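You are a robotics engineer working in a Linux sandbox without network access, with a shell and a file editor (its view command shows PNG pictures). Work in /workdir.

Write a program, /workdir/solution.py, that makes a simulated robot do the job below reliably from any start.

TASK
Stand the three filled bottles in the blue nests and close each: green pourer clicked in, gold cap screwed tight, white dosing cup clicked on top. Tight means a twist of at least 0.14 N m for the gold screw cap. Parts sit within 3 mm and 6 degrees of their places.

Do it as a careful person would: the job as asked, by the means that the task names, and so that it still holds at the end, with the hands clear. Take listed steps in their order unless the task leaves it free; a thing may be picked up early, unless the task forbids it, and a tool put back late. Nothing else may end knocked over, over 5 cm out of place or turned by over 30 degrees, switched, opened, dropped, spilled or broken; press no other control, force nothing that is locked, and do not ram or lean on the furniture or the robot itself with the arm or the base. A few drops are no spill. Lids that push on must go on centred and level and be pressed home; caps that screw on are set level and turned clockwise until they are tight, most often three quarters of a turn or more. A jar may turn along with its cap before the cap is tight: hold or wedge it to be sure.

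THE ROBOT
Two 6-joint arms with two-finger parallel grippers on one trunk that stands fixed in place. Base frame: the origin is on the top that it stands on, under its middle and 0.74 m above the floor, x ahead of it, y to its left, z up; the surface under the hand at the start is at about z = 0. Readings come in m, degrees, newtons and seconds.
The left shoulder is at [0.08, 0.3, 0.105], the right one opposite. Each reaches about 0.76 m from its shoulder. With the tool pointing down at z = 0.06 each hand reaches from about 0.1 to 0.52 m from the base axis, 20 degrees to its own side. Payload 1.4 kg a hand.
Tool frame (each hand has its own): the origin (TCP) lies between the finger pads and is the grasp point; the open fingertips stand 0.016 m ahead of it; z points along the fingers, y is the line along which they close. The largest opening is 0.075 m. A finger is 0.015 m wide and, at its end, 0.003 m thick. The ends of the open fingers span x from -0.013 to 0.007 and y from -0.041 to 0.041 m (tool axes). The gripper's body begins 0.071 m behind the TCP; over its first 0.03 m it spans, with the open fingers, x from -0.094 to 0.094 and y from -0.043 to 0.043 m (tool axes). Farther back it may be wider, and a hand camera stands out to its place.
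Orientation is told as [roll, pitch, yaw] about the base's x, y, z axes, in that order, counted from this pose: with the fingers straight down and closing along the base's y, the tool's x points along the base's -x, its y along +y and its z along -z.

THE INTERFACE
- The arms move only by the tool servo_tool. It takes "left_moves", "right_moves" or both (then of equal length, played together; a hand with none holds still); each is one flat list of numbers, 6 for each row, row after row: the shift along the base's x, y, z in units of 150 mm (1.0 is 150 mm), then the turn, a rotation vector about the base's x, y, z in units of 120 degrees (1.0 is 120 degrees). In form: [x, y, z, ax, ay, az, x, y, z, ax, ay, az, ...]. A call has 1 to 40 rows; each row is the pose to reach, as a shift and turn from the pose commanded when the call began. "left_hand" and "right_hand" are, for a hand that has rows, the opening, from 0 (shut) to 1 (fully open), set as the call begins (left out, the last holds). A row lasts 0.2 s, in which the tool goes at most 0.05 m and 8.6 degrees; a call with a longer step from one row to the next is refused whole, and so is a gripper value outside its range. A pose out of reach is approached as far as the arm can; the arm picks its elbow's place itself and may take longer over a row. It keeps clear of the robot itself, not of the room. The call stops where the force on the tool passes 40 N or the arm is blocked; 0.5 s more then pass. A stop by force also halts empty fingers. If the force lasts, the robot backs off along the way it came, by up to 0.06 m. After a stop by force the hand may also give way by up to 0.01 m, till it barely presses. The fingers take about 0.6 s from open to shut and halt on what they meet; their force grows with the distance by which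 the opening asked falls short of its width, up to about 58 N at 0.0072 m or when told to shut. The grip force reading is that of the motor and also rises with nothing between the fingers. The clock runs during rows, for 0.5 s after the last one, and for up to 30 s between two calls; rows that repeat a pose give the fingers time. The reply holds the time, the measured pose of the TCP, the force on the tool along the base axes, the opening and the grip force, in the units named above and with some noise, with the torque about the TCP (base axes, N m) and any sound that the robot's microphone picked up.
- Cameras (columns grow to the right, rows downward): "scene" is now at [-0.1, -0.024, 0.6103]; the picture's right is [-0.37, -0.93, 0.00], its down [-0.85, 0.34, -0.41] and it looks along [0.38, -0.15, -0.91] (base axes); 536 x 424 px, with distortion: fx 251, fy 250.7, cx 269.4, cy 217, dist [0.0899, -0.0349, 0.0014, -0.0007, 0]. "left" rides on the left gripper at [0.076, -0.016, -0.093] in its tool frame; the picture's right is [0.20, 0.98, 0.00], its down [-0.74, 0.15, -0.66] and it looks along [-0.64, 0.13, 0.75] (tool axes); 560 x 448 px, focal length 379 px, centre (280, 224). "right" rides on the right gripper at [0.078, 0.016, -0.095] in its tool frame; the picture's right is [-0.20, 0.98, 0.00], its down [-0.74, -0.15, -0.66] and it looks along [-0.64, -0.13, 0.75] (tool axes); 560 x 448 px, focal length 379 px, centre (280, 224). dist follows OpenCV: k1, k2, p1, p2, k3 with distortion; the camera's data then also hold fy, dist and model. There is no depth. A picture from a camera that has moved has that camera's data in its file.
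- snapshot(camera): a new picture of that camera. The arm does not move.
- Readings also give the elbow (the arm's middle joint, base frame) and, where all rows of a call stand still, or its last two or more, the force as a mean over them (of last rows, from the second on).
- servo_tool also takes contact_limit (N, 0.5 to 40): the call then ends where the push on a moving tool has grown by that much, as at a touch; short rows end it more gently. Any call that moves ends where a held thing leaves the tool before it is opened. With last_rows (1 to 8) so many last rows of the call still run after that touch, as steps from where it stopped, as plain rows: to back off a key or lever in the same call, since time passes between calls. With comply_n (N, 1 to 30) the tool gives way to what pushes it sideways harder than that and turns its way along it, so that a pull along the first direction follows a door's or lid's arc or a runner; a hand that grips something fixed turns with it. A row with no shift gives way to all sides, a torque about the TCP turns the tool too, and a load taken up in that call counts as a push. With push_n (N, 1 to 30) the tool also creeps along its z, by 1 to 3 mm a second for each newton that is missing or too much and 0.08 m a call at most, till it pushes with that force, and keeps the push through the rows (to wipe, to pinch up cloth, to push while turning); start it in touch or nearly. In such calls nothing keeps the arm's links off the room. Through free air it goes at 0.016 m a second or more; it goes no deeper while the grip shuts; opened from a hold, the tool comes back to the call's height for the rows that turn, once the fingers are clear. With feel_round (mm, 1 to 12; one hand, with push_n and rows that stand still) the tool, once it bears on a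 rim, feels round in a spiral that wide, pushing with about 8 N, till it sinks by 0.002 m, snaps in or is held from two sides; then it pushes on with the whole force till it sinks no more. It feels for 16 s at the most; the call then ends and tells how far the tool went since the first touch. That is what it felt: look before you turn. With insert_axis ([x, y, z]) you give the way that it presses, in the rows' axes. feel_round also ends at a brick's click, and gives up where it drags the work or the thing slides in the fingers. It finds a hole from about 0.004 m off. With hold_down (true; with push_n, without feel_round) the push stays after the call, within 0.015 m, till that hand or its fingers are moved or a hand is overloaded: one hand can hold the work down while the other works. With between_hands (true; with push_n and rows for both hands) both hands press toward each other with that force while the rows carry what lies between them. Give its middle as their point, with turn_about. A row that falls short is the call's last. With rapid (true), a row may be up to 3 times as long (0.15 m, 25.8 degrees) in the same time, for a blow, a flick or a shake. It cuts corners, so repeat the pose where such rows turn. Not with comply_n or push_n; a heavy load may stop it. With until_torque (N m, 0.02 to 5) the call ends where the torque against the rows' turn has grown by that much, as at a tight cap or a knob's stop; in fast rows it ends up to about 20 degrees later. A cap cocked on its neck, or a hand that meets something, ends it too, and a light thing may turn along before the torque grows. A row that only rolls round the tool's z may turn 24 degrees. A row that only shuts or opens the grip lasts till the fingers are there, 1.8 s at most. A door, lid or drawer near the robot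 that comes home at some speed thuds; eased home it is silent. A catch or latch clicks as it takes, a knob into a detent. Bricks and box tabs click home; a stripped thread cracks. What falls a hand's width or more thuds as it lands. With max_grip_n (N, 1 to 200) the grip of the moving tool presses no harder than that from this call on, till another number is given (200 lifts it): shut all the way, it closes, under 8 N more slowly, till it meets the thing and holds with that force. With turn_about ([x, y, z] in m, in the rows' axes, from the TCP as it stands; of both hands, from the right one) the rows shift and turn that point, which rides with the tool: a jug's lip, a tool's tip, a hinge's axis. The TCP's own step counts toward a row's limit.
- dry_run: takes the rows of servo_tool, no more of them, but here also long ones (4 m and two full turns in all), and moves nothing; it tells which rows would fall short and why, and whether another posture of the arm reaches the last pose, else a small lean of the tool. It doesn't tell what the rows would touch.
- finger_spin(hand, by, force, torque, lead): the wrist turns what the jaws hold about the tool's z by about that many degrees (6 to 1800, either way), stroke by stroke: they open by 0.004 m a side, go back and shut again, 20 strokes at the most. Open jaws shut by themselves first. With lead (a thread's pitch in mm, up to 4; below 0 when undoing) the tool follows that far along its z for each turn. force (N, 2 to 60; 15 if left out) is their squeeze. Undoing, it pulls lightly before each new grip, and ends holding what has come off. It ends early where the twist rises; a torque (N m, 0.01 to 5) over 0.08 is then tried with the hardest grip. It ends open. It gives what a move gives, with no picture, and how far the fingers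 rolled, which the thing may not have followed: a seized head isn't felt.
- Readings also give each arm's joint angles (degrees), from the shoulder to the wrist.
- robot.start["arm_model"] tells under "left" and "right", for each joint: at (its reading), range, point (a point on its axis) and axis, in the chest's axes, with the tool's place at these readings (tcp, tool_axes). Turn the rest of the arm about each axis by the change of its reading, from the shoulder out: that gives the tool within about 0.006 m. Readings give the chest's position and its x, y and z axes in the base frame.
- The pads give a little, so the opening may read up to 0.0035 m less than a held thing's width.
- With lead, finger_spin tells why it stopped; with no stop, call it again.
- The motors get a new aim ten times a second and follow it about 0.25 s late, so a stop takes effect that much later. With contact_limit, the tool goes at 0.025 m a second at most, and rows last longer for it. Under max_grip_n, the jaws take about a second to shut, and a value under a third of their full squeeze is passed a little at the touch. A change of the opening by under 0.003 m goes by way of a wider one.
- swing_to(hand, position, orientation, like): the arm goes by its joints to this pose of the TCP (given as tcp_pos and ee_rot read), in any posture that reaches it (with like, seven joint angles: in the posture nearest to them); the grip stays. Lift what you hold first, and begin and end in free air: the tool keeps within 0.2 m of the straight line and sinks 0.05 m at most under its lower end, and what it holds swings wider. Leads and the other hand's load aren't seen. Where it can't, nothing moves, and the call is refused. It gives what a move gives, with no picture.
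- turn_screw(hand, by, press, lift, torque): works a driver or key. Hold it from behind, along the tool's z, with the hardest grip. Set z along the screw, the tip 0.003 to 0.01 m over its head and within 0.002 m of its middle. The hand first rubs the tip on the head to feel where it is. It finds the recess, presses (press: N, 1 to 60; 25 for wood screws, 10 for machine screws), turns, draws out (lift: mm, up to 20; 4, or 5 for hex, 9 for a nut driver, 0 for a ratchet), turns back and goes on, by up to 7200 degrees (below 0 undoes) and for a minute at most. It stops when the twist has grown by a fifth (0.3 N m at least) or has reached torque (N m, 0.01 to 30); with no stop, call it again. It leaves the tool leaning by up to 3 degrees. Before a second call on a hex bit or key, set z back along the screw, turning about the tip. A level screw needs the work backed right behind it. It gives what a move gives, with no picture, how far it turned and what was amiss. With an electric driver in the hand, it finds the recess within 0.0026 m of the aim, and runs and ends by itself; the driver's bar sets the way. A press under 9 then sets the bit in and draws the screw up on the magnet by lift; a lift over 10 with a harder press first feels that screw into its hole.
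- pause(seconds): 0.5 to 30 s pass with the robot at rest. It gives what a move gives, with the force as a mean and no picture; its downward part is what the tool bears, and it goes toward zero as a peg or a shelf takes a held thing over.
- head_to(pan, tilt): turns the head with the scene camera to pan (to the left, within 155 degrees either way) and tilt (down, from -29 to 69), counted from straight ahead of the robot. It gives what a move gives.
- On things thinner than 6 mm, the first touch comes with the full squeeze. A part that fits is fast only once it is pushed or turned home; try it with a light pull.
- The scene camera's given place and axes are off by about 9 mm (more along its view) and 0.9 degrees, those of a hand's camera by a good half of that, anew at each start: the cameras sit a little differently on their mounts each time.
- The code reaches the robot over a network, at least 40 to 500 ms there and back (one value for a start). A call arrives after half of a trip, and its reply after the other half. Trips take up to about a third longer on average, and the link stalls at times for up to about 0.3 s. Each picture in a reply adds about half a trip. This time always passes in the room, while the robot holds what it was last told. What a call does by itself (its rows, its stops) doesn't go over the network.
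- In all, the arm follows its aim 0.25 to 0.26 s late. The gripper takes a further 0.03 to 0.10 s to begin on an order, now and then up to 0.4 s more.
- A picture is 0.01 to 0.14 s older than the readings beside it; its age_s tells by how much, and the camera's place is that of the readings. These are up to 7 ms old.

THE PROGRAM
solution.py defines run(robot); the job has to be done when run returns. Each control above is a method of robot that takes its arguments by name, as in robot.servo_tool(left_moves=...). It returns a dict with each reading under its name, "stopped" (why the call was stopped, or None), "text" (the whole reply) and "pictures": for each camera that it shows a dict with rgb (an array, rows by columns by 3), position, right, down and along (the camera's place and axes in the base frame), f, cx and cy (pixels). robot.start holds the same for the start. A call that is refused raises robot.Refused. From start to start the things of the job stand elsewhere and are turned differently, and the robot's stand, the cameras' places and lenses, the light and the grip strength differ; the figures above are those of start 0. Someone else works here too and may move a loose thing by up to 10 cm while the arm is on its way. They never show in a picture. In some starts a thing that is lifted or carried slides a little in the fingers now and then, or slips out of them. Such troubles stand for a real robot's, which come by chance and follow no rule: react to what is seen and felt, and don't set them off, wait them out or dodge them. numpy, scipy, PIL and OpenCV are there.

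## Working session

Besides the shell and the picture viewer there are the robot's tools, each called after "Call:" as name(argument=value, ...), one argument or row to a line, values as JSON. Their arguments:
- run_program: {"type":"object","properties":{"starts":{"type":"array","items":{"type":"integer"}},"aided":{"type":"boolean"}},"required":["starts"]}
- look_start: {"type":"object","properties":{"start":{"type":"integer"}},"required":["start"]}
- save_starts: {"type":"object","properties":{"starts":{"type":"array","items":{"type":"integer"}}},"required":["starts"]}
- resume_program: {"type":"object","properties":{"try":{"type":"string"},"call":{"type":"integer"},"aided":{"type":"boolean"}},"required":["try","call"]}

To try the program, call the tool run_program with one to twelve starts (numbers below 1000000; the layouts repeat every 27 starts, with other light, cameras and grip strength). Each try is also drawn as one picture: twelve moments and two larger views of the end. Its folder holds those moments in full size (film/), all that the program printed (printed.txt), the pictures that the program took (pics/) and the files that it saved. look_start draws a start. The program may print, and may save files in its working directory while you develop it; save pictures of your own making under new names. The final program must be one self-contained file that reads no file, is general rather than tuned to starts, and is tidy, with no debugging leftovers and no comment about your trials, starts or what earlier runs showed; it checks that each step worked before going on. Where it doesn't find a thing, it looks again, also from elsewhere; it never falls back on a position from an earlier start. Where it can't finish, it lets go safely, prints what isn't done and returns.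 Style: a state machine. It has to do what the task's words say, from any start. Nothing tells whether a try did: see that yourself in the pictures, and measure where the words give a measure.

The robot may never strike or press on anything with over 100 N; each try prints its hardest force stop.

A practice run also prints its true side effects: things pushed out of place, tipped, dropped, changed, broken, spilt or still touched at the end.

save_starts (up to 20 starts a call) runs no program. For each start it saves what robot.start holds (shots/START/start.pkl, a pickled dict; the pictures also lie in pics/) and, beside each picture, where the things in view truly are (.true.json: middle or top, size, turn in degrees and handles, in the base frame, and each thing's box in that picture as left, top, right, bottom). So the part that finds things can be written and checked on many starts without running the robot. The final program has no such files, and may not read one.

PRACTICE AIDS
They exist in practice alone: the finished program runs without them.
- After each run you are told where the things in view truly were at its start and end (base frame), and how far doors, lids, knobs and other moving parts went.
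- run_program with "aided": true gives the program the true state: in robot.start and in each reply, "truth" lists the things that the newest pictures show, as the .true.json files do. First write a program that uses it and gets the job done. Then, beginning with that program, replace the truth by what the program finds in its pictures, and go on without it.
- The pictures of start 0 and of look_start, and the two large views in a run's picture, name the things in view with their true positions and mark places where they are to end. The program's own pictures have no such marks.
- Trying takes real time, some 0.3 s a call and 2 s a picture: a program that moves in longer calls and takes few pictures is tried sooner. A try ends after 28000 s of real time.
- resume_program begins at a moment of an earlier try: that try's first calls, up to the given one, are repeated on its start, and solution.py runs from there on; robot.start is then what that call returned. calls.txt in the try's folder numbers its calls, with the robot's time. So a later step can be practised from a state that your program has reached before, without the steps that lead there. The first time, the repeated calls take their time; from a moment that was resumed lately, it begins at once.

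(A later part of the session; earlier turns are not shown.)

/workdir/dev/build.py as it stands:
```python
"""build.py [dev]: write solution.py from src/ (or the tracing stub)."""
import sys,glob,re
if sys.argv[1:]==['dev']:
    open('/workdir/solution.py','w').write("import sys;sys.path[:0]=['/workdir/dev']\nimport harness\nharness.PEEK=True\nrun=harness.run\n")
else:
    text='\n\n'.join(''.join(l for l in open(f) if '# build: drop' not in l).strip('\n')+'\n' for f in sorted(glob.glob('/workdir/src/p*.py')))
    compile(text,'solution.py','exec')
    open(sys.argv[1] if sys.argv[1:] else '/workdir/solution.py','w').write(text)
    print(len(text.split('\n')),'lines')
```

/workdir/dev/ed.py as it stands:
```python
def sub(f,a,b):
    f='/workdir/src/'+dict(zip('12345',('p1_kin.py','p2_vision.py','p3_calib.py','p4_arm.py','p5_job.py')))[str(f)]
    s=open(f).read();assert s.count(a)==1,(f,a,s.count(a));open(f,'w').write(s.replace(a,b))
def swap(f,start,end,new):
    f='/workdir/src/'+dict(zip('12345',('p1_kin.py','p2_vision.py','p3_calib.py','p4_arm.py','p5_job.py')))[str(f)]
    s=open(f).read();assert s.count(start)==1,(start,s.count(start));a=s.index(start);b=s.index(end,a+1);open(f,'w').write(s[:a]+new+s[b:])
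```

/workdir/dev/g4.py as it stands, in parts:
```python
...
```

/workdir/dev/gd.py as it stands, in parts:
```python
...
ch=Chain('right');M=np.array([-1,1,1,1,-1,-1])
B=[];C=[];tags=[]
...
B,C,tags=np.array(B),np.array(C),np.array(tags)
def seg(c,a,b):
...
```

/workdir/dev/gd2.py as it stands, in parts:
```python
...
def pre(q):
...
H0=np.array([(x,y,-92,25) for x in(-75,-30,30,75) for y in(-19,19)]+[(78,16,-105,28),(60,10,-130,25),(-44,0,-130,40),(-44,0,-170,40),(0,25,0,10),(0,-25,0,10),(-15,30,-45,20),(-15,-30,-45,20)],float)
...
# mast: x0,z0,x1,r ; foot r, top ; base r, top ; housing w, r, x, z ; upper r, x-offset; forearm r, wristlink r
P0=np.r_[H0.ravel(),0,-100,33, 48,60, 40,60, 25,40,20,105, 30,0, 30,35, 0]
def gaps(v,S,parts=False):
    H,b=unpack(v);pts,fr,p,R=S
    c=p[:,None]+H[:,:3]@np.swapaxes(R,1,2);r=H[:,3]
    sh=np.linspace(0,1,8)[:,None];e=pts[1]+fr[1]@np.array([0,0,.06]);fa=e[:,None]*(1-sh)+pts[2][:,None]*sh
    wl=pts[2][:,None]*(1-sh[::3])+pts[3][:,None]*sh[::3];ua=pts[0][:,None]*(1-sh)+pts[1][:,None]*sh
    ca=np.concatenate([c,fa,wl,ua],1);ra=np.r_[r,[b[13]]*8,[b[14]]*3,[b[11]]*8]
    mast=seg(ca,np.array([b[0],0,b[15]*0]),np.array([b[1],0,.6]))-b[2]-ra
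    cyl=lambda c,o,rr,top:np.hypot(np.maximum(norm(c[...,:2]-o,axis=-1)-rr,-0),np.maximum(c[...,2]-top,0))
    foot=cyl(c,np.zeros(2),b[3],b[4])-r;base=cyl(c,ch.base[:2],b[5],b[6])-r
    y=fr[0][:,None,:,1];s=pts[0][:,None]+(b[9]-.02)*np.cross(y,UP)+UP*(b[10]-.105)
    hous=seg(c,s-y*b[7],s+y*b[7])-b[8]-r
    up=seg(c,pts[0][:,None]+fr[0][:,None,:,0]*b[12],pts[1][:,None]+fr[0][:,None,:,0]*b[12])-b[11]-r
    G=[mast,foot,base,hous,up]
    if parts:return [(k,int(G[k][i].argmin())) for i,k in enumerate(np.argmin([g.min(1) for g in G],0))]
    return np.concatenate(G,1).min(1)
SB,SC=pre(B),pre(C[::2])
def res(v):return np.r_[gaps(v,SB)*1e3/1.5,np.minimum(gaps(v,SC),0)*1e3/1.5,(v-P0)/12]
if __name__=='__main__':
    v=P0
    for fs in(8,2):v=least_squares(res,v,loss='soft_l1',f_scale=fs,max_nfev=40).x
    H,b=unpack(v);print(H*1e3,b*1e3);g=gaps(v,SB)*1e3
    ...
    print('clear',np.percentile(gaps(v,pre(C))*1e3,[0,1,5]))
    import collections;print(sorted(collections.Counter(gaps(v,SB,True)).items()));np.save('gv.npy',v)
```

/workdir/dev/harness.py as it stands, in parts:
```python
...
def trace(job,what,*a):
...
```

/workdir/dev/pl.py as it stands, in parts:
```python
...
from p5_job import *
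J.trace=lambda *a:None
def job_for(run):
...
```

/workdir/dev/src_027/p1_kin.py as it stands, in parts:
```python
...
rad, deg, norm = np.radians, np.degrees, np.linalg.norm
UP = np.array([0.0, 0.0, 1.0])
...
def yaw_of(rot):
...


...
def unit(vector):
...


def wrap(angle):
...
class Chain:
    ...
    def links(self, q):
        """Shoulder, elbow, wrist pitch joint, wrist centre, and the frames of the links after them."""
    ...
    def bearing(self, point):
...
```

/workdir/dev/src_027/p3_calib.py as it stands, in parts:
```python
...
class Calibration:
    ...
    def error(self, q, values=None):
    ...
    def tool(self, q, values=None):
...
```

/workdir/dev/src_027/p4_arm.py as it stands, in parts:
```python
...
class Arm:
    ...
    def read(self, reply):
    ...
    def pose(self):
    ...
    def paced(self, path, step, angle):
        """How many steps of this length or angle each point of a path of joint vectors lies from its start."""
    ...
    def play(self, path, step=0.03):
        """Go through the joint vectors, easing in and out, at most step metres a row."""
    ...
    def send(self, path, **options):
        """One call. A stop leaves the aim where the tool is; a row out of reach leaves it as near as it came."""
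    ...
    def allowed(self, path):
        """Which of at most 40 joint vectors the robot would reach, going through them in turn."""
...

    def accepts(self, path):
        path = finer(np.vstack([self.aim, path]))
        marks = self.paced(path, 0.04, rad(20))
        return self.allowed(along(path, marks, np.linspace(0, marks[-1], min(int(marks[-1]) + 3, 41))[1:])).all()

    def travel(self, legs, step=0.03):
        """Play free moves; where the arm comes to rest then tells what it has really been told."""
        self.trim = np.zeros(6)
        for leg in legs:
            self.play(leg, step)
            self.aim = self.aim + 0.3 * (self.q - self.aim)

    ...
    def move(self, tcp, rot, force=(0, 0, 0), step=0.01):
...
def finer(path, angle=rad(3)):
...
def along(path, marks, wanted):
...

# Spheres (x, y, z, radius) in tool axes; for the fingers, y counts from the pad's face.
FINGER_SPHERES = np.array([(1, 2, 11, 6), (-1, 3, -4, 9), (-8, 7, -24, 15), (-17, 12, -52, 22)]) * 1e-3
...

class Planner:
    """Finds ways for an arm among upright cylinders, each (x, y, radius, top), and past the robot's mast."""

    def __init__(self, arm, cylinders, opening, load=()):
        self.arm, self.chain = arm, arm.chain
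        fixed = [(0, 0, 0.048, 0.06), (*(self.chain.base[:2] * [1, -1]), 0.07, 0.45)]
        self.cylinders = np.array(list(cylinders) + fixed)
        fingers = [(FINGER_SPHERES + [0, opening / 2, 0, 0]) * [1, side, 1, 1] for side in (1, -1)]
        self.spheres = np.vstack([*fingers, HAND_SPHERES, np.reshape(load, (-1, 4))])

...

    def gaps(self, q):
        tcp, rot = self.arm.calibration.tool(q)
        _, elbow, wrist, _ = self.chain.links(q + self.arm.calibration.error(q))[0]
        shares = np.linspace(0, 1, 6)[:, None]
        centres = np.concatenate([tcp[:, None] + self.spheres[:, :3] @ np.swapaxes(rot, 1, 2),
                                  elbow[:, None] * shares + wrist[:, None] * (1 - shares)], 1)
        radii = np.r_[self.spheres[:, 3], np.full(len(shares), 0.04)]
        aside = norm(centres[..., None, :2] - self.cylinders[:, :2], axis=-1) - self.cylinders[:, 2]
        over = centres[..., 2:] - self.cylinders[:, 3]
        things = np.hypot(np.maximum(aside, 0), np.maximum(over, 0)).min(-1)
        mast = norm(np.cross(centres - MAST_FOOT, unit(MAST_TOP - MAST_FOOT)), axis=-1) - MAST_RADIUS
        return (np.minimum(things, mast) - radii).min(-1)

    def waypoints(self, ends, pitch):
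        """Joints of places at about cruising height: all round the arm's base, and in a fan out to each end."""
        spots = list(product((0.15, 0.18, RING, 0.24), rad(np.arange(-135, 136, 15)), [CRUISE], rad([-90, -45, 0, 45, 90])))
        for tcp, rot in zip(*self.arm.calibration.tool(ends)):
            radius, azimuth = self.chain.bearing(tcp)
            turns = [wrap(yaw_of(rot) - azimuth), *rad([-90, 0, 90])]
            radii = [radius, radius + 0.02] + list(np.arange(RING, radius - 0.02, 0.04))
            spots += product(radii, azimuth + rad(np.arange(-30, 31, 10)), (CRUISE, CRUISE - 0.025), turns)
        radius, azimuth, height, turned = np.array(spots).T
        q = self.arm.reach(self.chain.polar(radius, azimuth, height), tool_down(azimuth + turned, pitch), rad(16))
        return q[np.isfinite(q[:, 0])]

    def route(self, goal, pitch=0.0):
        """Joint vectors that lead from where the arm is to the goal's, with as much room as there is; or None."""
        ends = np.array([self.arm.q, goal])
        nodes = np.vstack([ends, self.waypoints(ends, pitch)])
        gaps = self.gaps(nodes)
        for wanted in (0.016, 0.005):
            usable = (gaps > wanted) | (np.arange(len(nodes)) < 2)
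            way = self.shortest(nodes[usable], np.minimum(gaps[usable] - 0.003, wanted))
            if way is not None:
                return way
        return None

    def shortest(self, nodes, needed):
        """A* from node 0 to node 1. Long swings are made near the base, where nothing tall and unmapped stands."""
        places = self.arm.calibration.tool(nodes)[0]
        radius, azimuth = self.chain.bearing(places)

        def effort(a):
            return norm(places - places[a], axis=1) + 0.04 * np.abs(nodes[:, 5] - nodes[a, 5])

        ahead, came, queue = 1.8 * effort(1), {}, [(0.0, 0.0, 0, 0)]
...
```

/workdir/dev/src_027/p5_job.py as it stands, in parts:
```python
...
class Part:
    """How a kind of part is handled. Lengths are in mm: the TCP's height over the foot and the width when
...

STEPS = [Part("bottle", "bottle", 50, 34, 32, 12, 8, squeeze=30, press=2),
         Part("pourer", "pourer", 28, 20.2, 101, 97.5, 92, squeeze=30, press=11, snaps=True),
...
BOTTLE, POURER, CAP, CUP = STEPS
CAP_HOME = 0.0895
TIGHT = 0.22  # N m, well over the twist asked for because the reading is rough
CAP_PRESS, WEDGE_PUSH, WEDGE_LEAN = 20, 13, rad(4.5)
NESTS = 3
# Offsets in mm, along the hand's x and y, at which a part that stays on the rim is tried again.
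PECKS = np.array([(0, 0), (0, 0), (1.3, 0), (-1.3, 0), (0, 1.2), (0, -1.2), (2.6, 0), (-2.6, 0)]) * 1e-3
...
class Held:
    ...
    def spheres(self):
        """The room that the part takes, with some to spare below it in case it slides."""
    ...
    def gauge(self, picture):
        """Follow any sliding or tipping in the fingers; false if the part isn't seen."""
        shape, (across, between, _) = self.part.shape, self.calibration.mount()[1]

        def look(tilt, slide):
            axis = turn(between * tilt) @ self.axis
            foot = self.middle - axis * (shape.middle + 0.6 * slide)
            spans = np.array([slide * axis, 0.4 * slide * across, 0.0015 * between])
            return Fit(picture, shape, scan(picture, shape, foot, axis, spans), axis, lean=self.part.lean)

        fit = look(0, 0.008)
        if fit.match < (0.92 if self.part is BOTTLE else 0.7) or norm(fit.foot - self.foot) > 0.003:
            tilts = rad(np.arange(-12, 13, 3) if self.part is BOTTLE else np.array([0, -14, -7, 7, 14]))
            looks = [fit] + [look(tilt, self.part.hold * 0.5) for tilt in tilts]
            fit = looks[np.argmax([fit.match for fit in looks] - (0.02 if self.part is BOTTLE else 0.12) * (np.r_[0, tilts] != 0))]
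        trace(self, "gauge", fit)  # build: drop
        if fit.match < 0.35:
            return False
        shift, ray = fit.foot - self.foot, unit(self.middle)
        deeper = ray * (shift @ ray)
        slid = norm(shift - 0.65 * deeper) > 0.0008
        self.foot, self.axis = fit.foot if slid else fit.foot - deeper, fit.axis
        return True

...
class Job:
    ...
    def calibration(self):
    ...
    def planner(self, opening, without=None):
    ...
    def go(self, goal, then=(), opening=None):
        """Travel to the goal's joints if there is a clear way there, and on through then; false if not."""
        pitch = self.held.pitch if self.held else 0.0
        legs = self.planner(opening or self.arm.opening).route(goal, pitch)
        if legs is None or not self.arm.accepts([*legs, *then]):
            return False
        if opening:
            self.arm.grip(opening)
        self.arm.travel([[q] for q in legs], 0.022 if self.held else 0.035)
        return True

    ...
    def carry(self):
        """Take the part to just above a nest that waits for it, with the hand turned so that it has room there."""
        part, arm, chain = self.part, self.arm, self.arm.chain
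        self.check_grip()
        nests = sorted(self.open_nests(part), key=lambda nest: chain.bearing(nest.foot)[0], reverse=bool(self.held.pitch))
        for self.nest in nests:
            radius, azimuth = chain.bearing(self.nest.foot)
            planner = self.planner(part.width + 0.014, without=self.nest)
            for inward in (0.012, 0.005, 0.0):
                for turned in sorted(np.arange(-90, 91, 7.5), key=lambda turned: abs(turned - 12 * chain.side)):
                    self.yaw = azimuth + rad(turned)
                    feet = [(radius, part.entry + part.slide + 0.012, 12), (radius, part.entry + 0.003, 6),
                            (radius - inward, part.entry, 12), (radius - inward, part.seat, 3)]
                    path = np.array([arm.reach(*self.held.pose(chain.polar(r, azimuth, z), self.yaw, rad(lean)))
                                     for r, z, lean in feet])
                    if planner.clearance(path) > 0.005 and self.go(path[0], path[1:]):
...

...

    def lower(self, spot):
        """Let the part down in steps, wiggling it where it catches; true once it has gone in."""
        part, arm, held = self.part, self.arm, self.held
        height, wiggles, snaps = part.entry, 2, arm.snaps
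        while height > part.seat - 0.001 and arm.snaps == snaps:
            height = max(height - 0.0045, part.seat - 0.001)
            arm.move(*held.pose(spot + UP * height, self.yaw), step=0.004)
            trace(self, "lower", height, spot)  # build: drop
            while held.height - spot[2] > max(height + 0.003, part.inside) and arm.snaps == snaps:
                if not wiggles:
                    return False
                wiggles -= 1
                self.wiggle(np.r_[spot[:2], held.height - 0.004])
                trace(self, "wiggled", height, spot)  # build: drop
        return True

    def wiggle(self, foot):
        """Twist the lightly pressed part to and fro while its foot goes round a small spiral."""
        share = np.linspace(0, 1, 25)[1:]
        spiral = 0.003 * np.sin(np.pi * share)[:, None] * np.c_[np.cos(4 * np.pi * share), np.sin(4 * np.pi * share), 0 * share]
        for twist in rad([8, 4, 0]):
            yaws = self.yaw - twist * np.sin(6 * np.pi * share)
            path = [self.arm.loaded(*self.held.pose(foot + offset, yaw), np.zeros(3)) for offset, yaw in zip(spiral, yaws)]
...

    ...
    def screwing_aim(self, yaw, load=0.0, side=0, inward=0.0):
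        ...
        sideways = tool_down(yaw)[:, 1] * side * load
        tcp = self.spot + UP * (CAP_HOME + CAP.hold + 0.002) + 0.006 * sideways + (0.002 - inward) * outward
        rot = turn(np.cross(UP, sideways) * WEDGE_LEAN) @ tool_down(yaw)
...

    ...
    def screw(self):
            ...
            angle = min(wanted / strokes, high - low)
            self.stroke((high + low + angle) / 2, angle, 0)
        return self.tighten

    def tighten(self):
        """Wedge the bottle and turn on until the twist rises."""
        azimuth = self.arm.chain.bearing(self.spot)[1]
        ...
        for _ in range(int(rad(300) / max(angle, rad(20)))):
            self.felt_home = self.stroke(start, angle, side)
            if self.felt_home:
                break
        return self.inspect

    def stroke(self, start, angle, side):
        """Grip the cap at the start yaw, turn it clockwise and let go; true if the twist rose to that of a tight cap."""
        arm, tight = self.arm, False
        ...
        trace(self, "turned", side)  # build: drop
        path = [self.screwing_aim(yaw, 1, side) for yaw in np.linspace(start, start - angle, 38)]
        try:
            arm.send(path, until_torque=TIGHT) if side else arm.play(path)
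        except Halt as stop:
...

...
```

```bash
cd /workdir/dev; export OMP_NUM_THREADS=1; python - <<'E'
s=open('gd2.py').read()
s=s.replace("cyl=lambda c,o,rr,top:np.hypot(np.maximum(norm(c[...,:2]-o,axis=-1)-rr,-0),np.maximum(c[...,2]-top,0))","cyl=lambda c,o,rr,top:np.hypot(np.maximum(norm(c[...,:2]-o,axis=-1)-rr,-0),np.maximum(c[...,2]-top,0))+np.minimum(np.maximum(norm(c[...,:2]-o,axis=-1)-rr,c[...,2]-top),0)")
s=s.replace("mast=seg(ca,np.array([b[0],0,b[15]*0]),np.array([b[1],0,.6]))-b[2]-ra","k=np.array([b[15],0,b[16]]);mast=np.minimum(seg(ca,np.array([b[0],0,0.05]),k),seg(ca,k,np.array([b[1],0,.6])))-b[2]-ra")
s=s.replace("30,35, 0]","30,35, -50,300]").replace("(v-P0)/12]","(v-P0)/W]")
s=s.replace("SB,SC=","W=np.r_[np.full(H0.size,6.),10,60,6,10,20,6,10,8,6,6,6,6,6,8,8,40,60]\nSB,SC=").replace("pre(C[::2])","pre(C[::4])")
s=s.replace("dict(","dict(").replace("sorted(collections.Counter(gaps(v,SB,True)).items())","{f'{a}/{b}':n for (a,b),n in sorted(collections.Counter(gaps(v,SB,True)).items())}")
s=s.replace("for fs in(8,2):v=least_squares(res,v,loss='soft_l1',f_scale=fs,max_nfev=40).x","for fs in(8,3):v=least_squares(res,v,loss='soft_l1',f_scale=fs,max_nfev=30,bounds=(P0-4*W,P0+4*W)).x")
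open('gd2.py','w').write(s)
E
time python gd2.py; python - <<'E'
from PIL import Image
im=Image.open('/workdir/runs/028_start3/film/'+sorted(__import__('os').listdir('/workdir/runs/028_start3/film'))[0]);print(im.size)
im2=Image.open('/workdir/runs/027_start15/film/00_0s.png')
o=Image.new('RGB',(1600,700));o.paste(im.resize((880,700)),(0,0));o.paste(im2.resize((1340,1060)).crop((350,150,1070,850)),(880,0));o.save('m2.png')
E
```

```text
[[ -69.2  -26.2  -79.6   42.5]
 [ -72.9   28.8  -86.1   38.8]
 [ -30.   -19.   -92.    25. ]
 [ -30.    19.   -92.    25. ]
 [   9.   -31.7 -105.5   17.8]
 [   6.    42.4  -68.    12.7]
 [  69.5   -4.5 -108.1    6.1]
 [  86.4   19.   -89.8   16.6]
 [  76.4   13.9 -109.9   21.9]
 [  61.1    5.8 -116.    20.4]
 [ -44.     0.  -130.    40. ]
 [ -44.8   -1.3 -170.1   41.5]
 [  -1.2   16.1    4.2   17.4]
 [  -0.1  -23.3   -6.8   15.2]
 [  -3.5   24.5  -23.8   14.7]
 [  -3.7  -36.3  -54.6   19.3]] [  16.3 -216.    15.1   44.1   97.3   40.    60.    -0.    41.5   17.8  110.9   33.2  -11.3   44.    35.   -68.9  273.2]
lback 16 [-13.4 -12.1  -2.5   4.    6.6]
lfront 39 [-6.  -4.4 -0.   3.3  6.5]
lradial 15 [-6.5  0.3  6.9 17.7 39.7]
lself 61 [-4.2 -1.3  0.8  3.4 11.4]
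rback 44 [-22.3  -9.2  -0.2   8.5  17.1]
rfront 121 [-12.4  -6.6  -0.5   5.1  66.3]
rradial 51 [-10.7  -5.8   0.8  19.   26.2]
rself 446 [-6.3 -2.9 -0.1  3.   6.5]
clear [-8.5 -1.5  2.4]
{'0/0': 54, '0/1': 79, '0/4': 4, '0/5': 15, '0/7': 28, '0/8': 5, '0/9': 3, '0/11': 1, '0/12': 2, '0/15': 4, '0/19': 3, '0/20': 4, '0/21': 6, '0/22': 8, '0/23': 17, '1/0': 10, '1/1': 6, '1/7': 3, '1/12': 3, '1/13': 2, '1/14': 21, '1/15': 8, '3/0': 5, '3/1': 4, '3/4': 3, '3/5': 29, '3/7': 51, '3/8': 2, '3/9': 2, '3/12': 35, '3/13': 143, '3/14': 41, '3/15': 141, '4/7': 49, '4/8': 2}
(640, 400)
real	1m3.483s
user	0m58.479s
sys	0m4.599s
```

View /workdir/dev/m2.png

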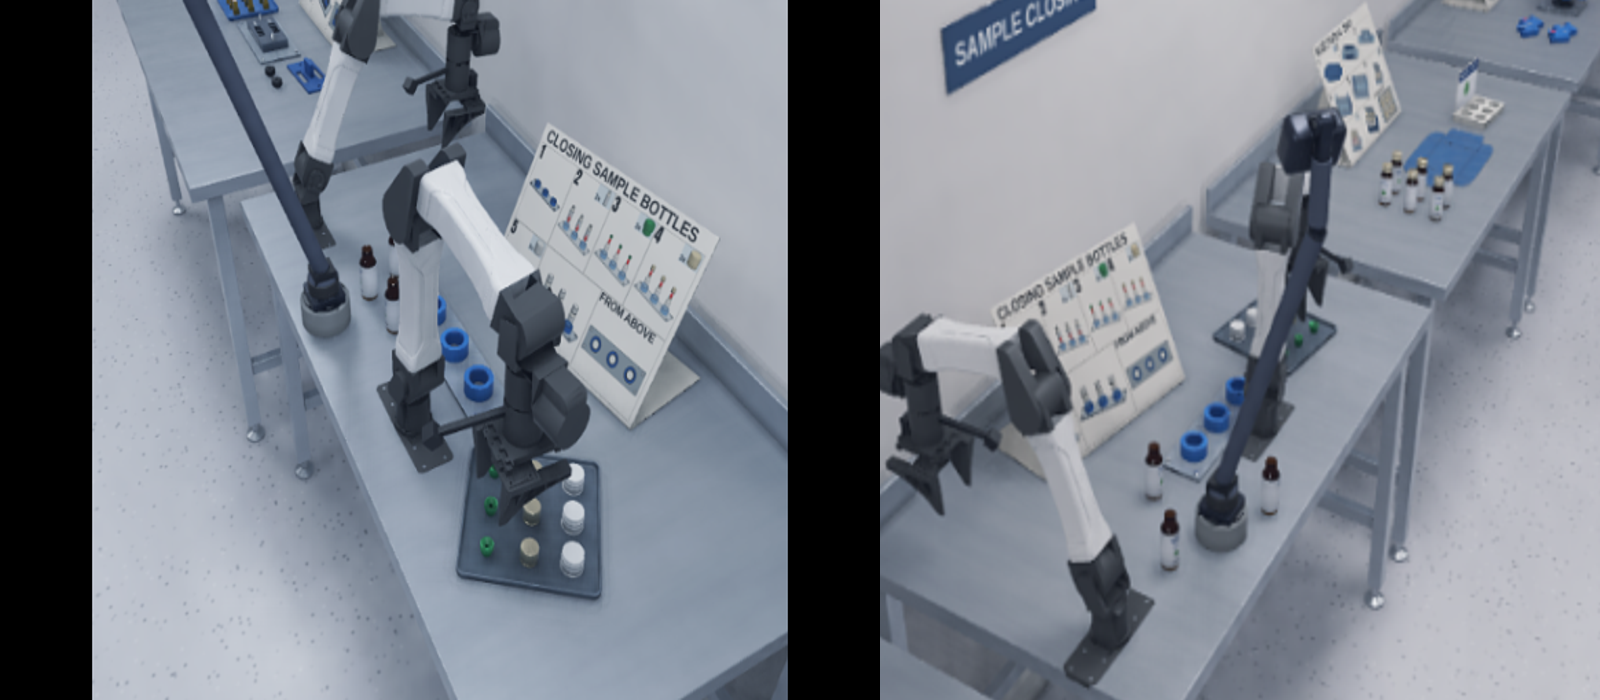

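```bash
cd /workdir/dev; export OMP_NUM_THREADS=1; cat > gd3.py <<'E'
from gd import *
import p4_arm as P
class A:chain=ch;refused=np.zeros((0,6));calibration=type('c',(),dict(tool=staticmethod(ch.pose),error=staticmethod(lambda q:0*q)))
m=np.array(['self' not in t for t in tags]);Bm=B[m]
def g(v):
    P.MAST_FOOT=np.array([v[0],0,0])*1e-3;P.MAST_TOP=np.array([v[1],0,600])*1e-3;P.MAST_RADIUS=v[2]*1e-3
    pl=Planner(A,[],.045);pl.cylinders[0]=[0,0,v[3]*1e-3,v[4]*1e-3];return pl.gaps(Bm)*1e3
v0=np.array([30,-200,20,46,80.])
v=least_squares(lambda v:np.r_[g(v),(v-v0)/10],v0,loss='soft_l1',f_scale=4).x;print(v);G=g(v)
for t in sorted(set(tags[m])):print(t,np.percentile(G[tags[m]==t],[0,10,50,90,100]))
p,R=ch.pose(Bm);r,az=ch.bearing(p)
for i in np.argsort(-G)[:10]:print(int(G[i]),tags[m][i],p[i]*1e3,int(deg(wrap(yaw_of(R[i])-az[i]))),deg(Bm[i]))
E
python gd3.py
```

```text
[  20.8 -172.8   28.8   52.2   67.5]
lback [-14.4 -11.5  -2.    8.1  12.7]
lfront [-34.8 -24.6  -6.5  15.4  23. ]
lradial [-8.4 -3.9 14.8 25.4 29.9]
rback [-13.5 -11.2  -1.1  14.9  25.5]
rfront [-50.5 -25.1  -4.   14.8  27.5]
rradial [-30.4  -9.1  10.5  25.4  31. ]
30 rradial [   8.1 -124.4  120. ] 55 [116.4 -13.4  27.5 -14.1  -0.   45.6]
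29 lradial [ -73.2 -110.5  140. ] 52 [121.9 -13.9  22.6 -20.2  16.5  54.3]
28 rradial [   8.5 -133.5  160. ] 9 [109.  -11.3  16.8  -5.5  -0.    7.2]
27 rfront [  74.2 -109.    50. ] 11 [ 87.8  -5.5  37.1 -31.7  -0.    9. ]
27 rradial [ -30.  -150.8  140. ] -1 [120.7 -11.7  21.6 -10.   -0.   -1.4]
26 rradial [ -58.5 -106.1   50. ] 48 [118.4 -13.6  43.1 -42.3  15.5  49.5]
26 rfront [   9.5 -132.1  160. ] 12 [109.2 -11.2  16.7  -5.5  -0.    9.8]
25 lradial [ 41.3 -82.4 140. ] 95 [106.5 -11.6  21.6 -10.    0.   83.7]
25 rradial [ -17.7 -149.   120. ] -2 [116.8 -12.8  27.1 -14.3  -0.   -1.9]
25 rback [ -52.4 -123.   120. ] -82 [118.5 -13.7  26.6 -14.9  -9.8 -78.3]
```

```bash
cd /workdir/dev; export OMP_NUM_THREADS=1; cat > gd4.py <<'E'
from gd import *
m=np.array(['self' not in t for t in tags]);Bm=B[m]
F=np.vstack([(FINGER_SPHERES+[0,.0225,0,0])*[1,s,1,1] for s in(1,-1)])
pts,fr=ch.links(Bm);p,R=ch.pose(Bm)
def g(v,parts=False):
    v=v*1e-3
    H=np.array([(x,y,v[3],v[4]) for x in v[:2] for y in(-v[2],v[2])]+[(v[5],.016,v[6],v[7]),(.04,.01,-.115,.018),(-.044,0,-.13,v[8]),(-.044,0,-.17,v[8])]);H=np.vstack([F,H])
    c=p[:,None]+H[:,:3]@np.swapaxes(R,1,2);sh=np.linspace(0,1,8)[:,None]
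    fa=pts[1][:,None]*(1-sh)+pts[2][:,None]*sh;ua=pts[1][:,None]*(1-sh[:5])+pts[0][:,None]*sh[:5]
    c=np.concatenate([c,fa],1);r=np.r_[H[:,3],[v[9]]*8]
    mast=norm(np.cross(c-[v[10],0,0],unit(np.array([v[11]-v[10],0,.6]))),axis=-1)-v[12]-r
    foot=np.hypot(np.maximum(norm(c[...,:2],axis=-1)-v[13],0),np.maximum(c[...,2]-v[14],0))-r
    G=np.c_[mast,foot]*1e3
    return G.argmin(1) if parts else G.min(1)
v0=np.array([-68,-20,24,-96,27,80,-100,22,38,35,35,-200,22,46,90.]);W=np.array([4,4,3,2,2,4,4,3,4,6,20,50,10,6,15])
v=least_squares(lambda v:np.r_[g(v)/4,(v-v0)/W],v0,loss='soft_l1',f_scale=2).x;print(v);G=g(v)
for t in sorted(set(tags[m])):print(t,np.percentile(G[tags[m]==t],[0,10,50,90,100]))
r,az=ch.bearing(p);K=g(v,True)
for i in list(np.argsort(-G)[:8])+list(np.argsort(G)[:5]):print(int(G[i]),K[i],tags[m][i],p[i]*1e3,int(deg(wrap(yaw_of(R[i])-az[i]))),deg(Bm[i]))
E
python gd4.py
```

```text
[ -75.7  -17.5   29.5  -72.7   36.8   85.2  -96.2   22.3   38.    43.    39.9 -212.6   14.4   43.    88.4]
lback [-14.8 -12.4  -3.    6.4  11.2]
lfront [-8.4 -5.4  1.   4.8  5.8]
lradial [-8.2 -5.   8.  19.4 31.2]
rback [-25.1 -10.6  -0.5   9.8  17.4]
rfront [-11.3  -8.1  -1.5   4.7  69.1]
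rradial [-9.8 -7.4  1.  18.8 24.8]
69 36 rfront [ 81.8 153.9  50. ] -48 [ 83.3  54.2 -47.4  -6.8  -0.  -45. ]
31 10 lradial [ -73.2 -110.5  140. ] 52 [121.9 -13.9  22.6 -20.2  16.5  54.3]
24 8 rradial [   8.5 -133.5  160. ] 9 [109.  -11.3  16.8  -5.5  -0.    7.2]
22 8 rradial [   8.1 -124.4  120. ] 55 [116.4 -13.4  27.5 -14.1  -0.   45.6]
22 34 rradial [ -58.5 -106.1   50. ] 48 [118.4 -13.6  43.1 -42.3  15.5  49.5]
22 8 rfront [   9.5 -132.1  160. ] 12 [109.2 -11.2  16.7  -5.5  -0.    9.8]
21 9 lradial [ -36.5 -109.1  120. ] -89 [113.  -12.8  25.9 -13.8 -10.  -86. ]
20 34 rradial [  22.5 -120.8   50. ] 68 [113.4 -12.7  43.1 -30.4  -0.   56.6]
-25 8 rback [-129.8  -44.9  160. ] -43 [128.6   4.    1.8 -20.3 -14.  -43.4]
-14 8 rback [-132.   -41.9  120. ] -74 [129.3   8.7   5.3 -18.5 -19.5 -76.8]
-14 9 lback [-111.5  -91.6  160. ] -99 [126.4  -0.1   5.6  -4.3  -9.9 -97. ]
-14 9 rback [-98.9 -75.1 160. ] -65 [128.2  -2.2   7.8 -13.2 -18.6 -67.4]
-13 8 lback [-55.6 -84.4  50. ] -6 [118.6 -12.6  42.9 -50.2  -2.3  -6.4]
```

```bash
cd /workdir/dev; export OMP_NUM_THREADS=1; python - <<'E'
s=open('gd4.py').read()
s=s.replace("c=np.concatenate([c,fa],1);r=np.r_[H[:,3],[v[9]]*8]","c=np.concatenate([c,fa,(pts[3]+fr[2][:,:,0]*v[15])[:,None]],1);r=np.r_[H[:,3],[v[9]]*8,v[16]]")
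s=s.replace("46,90.]);W=np.array([4,4,3,2,2,4,4,3,4,6,20,50,10,6,15])","46,90.,50,38]);W=np.array([4,4,3,2,2,4,4,3,4,6,20,50,10,6,15,10,5])")
open('gd4.py','w').write(s)
E
python gd4.py
```

```text
[ -74.3  -14.6   28.5  -69.7   31.4   84.5 -101.7   21.2   38.    46.    45.4 -205.7   13.    48.1   59.4   73.6   33.9]
lback [-10.6  -9.2  -0.7   9.3  13.6]
lfront [-5.2 -2.8  1.1  3.7  5.2]
lradial [-5.7 -5.4  0.   7.2 11.6]
rback [-11.9  -6.1   0.2   8.7  14.2]
rfront [-14.1  -6.1  -0.2   5.   81.9]
rradial [-7.9 -3.8 -0.1  3.6 11. ]
81 12 rfront [ 81.8 153.9  50. ] -48 [ 83.3  54.2 -47.4  -6.8  -0.  -45. ]
14 21 rback [-151.7  -29.4   60. ] 7 [128.9  26.6  -3.6 -23.1  -0.    6.8]
13 21 lback [-211.4  -42.3  120. ] -57 [131.2  29.2 -21.1  -8.1   0.  -51.8]
12 21 rback [-185.3   -2.    50. ] -30 [128.4  26.9  -2.6 -33.   -4.9 -29.3]
11 22 rback [-183.9  -56.8   60. ] -71 [128.4  20.8   4.7 -25.6  -0.  -64.9]
11 24 lradial [ 41.3 -82.4 140. ] 95 [106.5 -11.6  21.6 -10.    0.   83.7]
11 24 rfront [ 32.  -93.9 170. ] 72 [108.5  -9.5  13.   -3.5  -0.   62.2]
10 24 rradial [ -29.5 -125.3  140. ] -64 [106.6 -11.6  21.6 -10.   -0.  -54.2]
-14 19 rfront [-23.7 140.6  50. ] 78 [106.1  45.2 -31.2 -14.   -0.   72.8]
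-12 20 rfront [-18.2 112.   50. ] 82 [106.6  36.3 -16.3 -20.   -0.   76.9]
-12 20 rfront [-33.8  83.3  60. ] 31 [106.8  37.5 -20.6 -17.   -0.   28.4]
-11 23 rback [-157.   -49.2  160. ] -53 [128.9  14.  -10.2 -10.   -7.9 -51.5]
-10 20 rfront [-76.3 113.3  50. ] 86 [106.2  38.  -20.2 -18.2  20.   88.8]
```

```bash
cd /workdir/dev; export OMP_NUM_THREADS=1; python - <<'E'
from ed import *
swap(4,'# Spheres (x, y, z, radius) in tool axes','class Planner','''# Spheres (x, y, z, radius) in the right tool's axes; for the fingers, y counts from the pad's face.
FINGER_SPHERES = np.array([(1, 2, 11, 6), (-1, 3, -4, 9), (-8, 7, -24, 15), (-17, 12, -52, 22)]) * 1e-3
HAND_SPHERES = np.array([(x, y, -96, 26) for x in (-74, -44, -14) for y in (-24, 24)]
                        + [(82, 16, -100, 24), (40, 10, -110, 24), (-44, 0, -130, 38), (-44, 0, -170, 38)]) * 1e-3
MAST_FOOT, MAST_TOP, MAST_RADIUS = np.array([0.043, 0.0, 0.0]), np.array([-0.205, 0.0, 0.6]), 0.02
LANDMARKS = np.array([(0, 0, 0), (80, 0, -90), (-90, 0, -90)]) * 1e-3  # points that tell two poses of a hand apart


''')
sub(4,'self.spheres = np.vstack([*fingers, HAND_SPHERES, np.reshape(load, (-1, 4))])','self.spheres = np.vstack([*fingers, HAND_SPHERES * [1, -self.chain.side, 1, 1], np.reshape(load, (-1, 4))])')
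swap(4,'    def gaps(self, q):','    def waypoints','''    def gaps(self, q):
        """For each joint vector, the gap to the things, to the mast, and to poses that the robot has refused."""
        tcp, rot = self.arm.calibration.tool(q)
        (_, elbow, wrist, centre), frames = self.chain.links(q + self.arm.calibration.error(q))
        links = [elbow * share + wrist * (1 - share) for share in np.linspace(0, 1, 6)] + [centre + 0.064 * frames[2][..., 0]]
        centres = np.concatenate([tcp[:, None] + self.spheres[:, :3] @ np.swapaxes(rot, 1, 2), np.stack(links, 1)], 1)
        radii = np.r_[self.spheres[:, 3], np.full(len(links), 0.036)]
        aside = norm(centres[..., None, :2] - self.cylinders[:, :2], axis=-1) - self.cylinders[:, 2]
        over = centres[..., 2:] - self.cylinders[:, 3]
        things = np.hypot(np.maximum(aside, 0), np.maximum(over, 0)).min(-1)
        mast = norm(np.cross(centres - MAST_FOOT, unit(MAST_TOP - MAST_FOOT)), axis=-1) - MAST_RADIUS
        gaps = (np.minimum(things, mast) - radii).min(-1)
        if self.refused:
            apart = norm(self.landmarks(q)[:, None] - self.landmarks(np.array(self.refused)), axis=-1)
            gaps = np.minimum(gaps, apart.max(-1).min(-1) - 0.01)
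        return gaps

    def landmarks(self, q):
        tcp, rot = self.chain.pose(q)
        return tcp[:, None] + LANDMARKS @ np.swapaxes(rot, 1, 2)

''')
sub(4,'''        self.arm, self.chain = arm, arm.chain
''','''        self.arm, self.chain, self.refused = arm, arm.chain, []
''')
swap(4,'    def route(self, goal, pitch=0.0):','    def shortest','''    def route(self, goal, then=(), pitch=0.0):
        """Joint vectors that lead to the goal's with as much room as there is, such that the robot will go along
        them and on through then; or None."""
        ends = np.array([self.arm.q, goal])
        nodes = np.vstack([ends, self.waypoints(ends, pitch)])
        for _ in range(6):
            gaps, way = self.gaps(nodes), None
            for wanted in (0.016, 0.005):
                if way is None:
                    usable = (gaps > wanted) | (np.arange(len(nodes)) < 2)
                    way = self.shortest(nodes[usable], np.minimum(gaps[usable] - 0.003, wanted))
            if way is None:
                break
            refused = self.arm.first_refused([*way, *then])
            if refused is None:
                return way
            ending = self.landmarks(finer(np.array([goal, *then])))
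            if norm(ending - self.landmarks(refused[None]), axis=-1).max(-1).min() < 0.02:
                break
            self.refused.append(refused)
        return None

''')
swap(4,'    def accepts(self, path):','    def travel','''    def first_refused(self, path):
        """The first joint vector on the way through a path that the robot would not reach, or None."""
        path = finer(np.vstack([self.aim, path]))
        marks = self.paced(path, 0.02, rad(10))
        rows = along(path, marks, np.linspace(0, marks[-1], min(int(marks[-1]) + 3, 41))[1:])
        return next(iter(rows[~self.allowed(rows)]), None)

''')
swap(5,'''        pitch = self.held.pitch if self.held else 0.0
''','        if opening:','''        legs = self.planner(opening or self.arm.opening).route(goal, then, self.held.pitch if self.held else 0.0)
        if legs is None:
            return False
''')
# gauge: tipping only for the bottle
swap(5,'        if fit.match < (0.92 if self.part is BOTTLE else 0.7)','        trace(self, "gauge"','''        if fit.match < (0.92 if self.part is BOTTLE else 0.6) or norm(fit.foot - self.foot) > 0.003:
            tilts = rad([0, -3, 3, -6, 6, -9, 9, -12, 12]) if self.part is BOTTLE else [0]
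            fit = max([fit] + [look(tilt, self.part.hold * 0.5) for tilt in tilts], key=lambda fit: round(fit.match * 25))
''')
# lowering
sub(5,'Part("bottle", "bottle", 50, 34, 32, 12, 8,','Part("bottle", "bottle", 50, 34, 32, 17, 8,')
swap(5,'    def lower(self, spot):','    def wiggle','''    def lower(self, spot):
        """Let the part down in steps, wiggling it where it catches; true once it has gone in."""
        part, arm, held = self.part, self.arm, self.held
        height, wiggles, snaps = part.entry, 2, arm.snaps

        def caught():
            lag = held.height - spot[2] - height
            return arm.snaps == snaps and height + lag > part.inside and lag > max(0.002, 0.005 - 0.001 * arm.wrench[2])

        while height > part.seat - 0.001 and arm.snaps == snaps:
            height = max(height - 0.0045, part.seat - 0.001)
            arm.move(*held.pose(spot + UP * height, self.yaw), step=0.004)
            trace(self, "lower", height, spot)  # build: drop
            while caught():
                if not wiggles:
                    return False
                wiggles -= 1
                self.wiggle(np.r_[spot[:2], held.height - 0.004])
                trace(self, "wiggled", height, spot)  # build: drop
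        return held.height - spot[2] < part.inside + 0.003 or arm.snaps > snaps

''')
sub(5,'''            for inward in (0.012, 0.005, 0.0):
                for turned in sorted(np.arange(-90, 91, 7.5), key=lambda turned: abs(turned - 12 * chain.side)):
                    self.yaw = azimuth + rad(turned)
''','''            for inward, turns in ((0.012, HANDY_TURNS), (0.008, HANDY_TURNS), (0.004, HANDY_TURNS), (0.0, HANDY_TURNS + ODD_TURNS)):
                for turned in turns:
                    self.yaw = azimuth + rad(turned) * chain.side
''')
sub(5,'''# Offsets in mm, along''','''# Turns of the hand at a nest. The handy ones leave the most room between the hand and the arm's own base.
HANDY_TURNS, ODD_TURNS = (15, 22, 27, 32, 38), (0, -15, 50, -30, 65, -50, 80, -70)
# Offsets in mm, along''')
# tightening
sub(5,'''TIGHT = 0.22  # N m, well over the twist asked for because the reading is rough
CAP_PRESS, WEDGE_PUSH, WEDGE_LEAN = 20, 13, rad(4.5)''','''SNUG, TIGHT = 0.22, 0.32  # N m, well over the twist asked for because the reading is rough
CAP_PRESS, WEDGE_PUSH, WEDGE_LEAN = 20, 15, rad(4.5)''')
sub(5,'+ 0.006 * sideways +','+ 0.009 * sideways +')
sub(5,'self.stroke((high + low + angle) / 2, angle, 0)','self.stroke((high + low + angle) / 2, angle)')
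sub(5,'''        """Wedge the bottle and turn on until the twist rises."""''','''        """Wedge the bottle and turn on until the twist rises; a last short stroke makes sure."""''')
sub(5,'''            self.felt_home = self.stroke(start, angle, side)
            if self.felt_home:
                break
''','''            self.felt_home = self.stroke(start, angle, side, SNUG)
            if self.felt_home:
                start = max(self.yaw, min(low + rad(35), high))
                self.stroke(start, min(start - low, rad(35)), side, TIGHT)
                break
''')
sub(5,'''    def stroke(self, start, angle, side):
        """Grip the cap at the start yaw, turn it clockwise and let go; true if the twist rose to that of a tight cap."""''','''    def stroke(self, start, angle, side=0, twist=None):
        """Grip the cap at the start yaw, turn it clockwise and let go; true if the twist rose to the one given."""''')
sub(5,'''np.linspace(start, start - angle, 38)]''','''np.linspace(start, start - angle, int(np.clip(deg(angle) / 1.5, 8, 38)))]''')
sub(5,'arm.send(path, until_torque=TIGHT) if side else arm.play(path)','arm.send(path, until_torque=twist) if twist else arm.play(path)')
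E
cat > gd3.py <<'E'
from gd import *
class A:chain=ch;calibration=type('c',(),dict(tool=staticmethod(ch.pose),error=staticmethod(lambda q:0*q)))
m=np.array(['self' not in t for t in tags]);G=Planner(A,[],.045).gaps(B[m])*1e3
for t in sorted(set(tags[m])):print(t,np.percentile(G[tags[m]==t],[0,10,50,90,97,100]))
E
python gd3.py; sed -i "s/^J.trace=lambda \*a:None/J.trace=lambda *a:None\nArm.allowed=lambda s,p:np.ones(len(p),bool)/" pl.py; python g4.py 2>&1 | head -12 | cut -c1-200; python build.py dev
```

```text
lback [-15.3 -14.6  -1.7  12.5  14.4  15.5]
lfront [-13.3 -10.6  -0.4  14.3  16.2  20.3]
lradial [-10.5  -4.9   0.   10.2  12.1  13. ]
rback [-18.4 -11.9  -0.6  14.   15.8  16.8]
rfront [-21.6 -10.1   0.1  14.   19.4  21.3]
rradial [-19.5  -7.1   1.2  10.   14.5  18.9]
018_start15 [ 0.16 -0.02] t0.1  (20,61,14,0) (28,71,14,0) (30,71,12,0) 0.019
018_start15 [ 0.16 -0.02] t0.0  (20,61,14,-15) (28,71,14,-15) (30,71,12,-15) 0.019
018_start15 [-0.06 -0.09] t0.0  (15,105,17,45) (20,121,14,60) (24,121,13,60) 0.019
018_start15 [-0.06 -0.09] t0.0  (15,120,17,45) (24,121,13,45) 0.012
018_start15 [0.04 0.13] t0.0  (24,82,14,75) (36,82,15,75) (43,92,15,75) (43,92,12,75) 0.018
018_start15 [0.04 0.13] t0.1  (24,82,14,90) (36,82,15,90) (43,92,15,90) (43,92,12,90) 0.019
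019_start16 [0.14 0.02] t0.0  (20,-64,15,0) (29,-74,15,0) (29,-74,13,0) 0.019
019_start16 [0.14 0.02] t0.0  (20,-64,15,-15) (29,-74,15,-15) (29,-74,13,-15) 0.019
019_start16 [0.32 0.  ] t0.0  (28,-49,15,0) (39,-49,15,0) (39,-49,12,0) 0.019
019_start16 [0.32 0.  ] t0.0  (28,-49,15,-15) (39,-49,15,-15) (39,-49,12,-15) 0.019
019_start16 [ 0.03 -0.09] t0.0  (24,-84,15,-30) (39,-94,15,-30) (39,-94,13,-30) 0.017
019_start16 [ 0.03 -0.09] t0.1  (24,-84,17,60) (36,-84,17,60) (39,-94,13,60) 0.015
```

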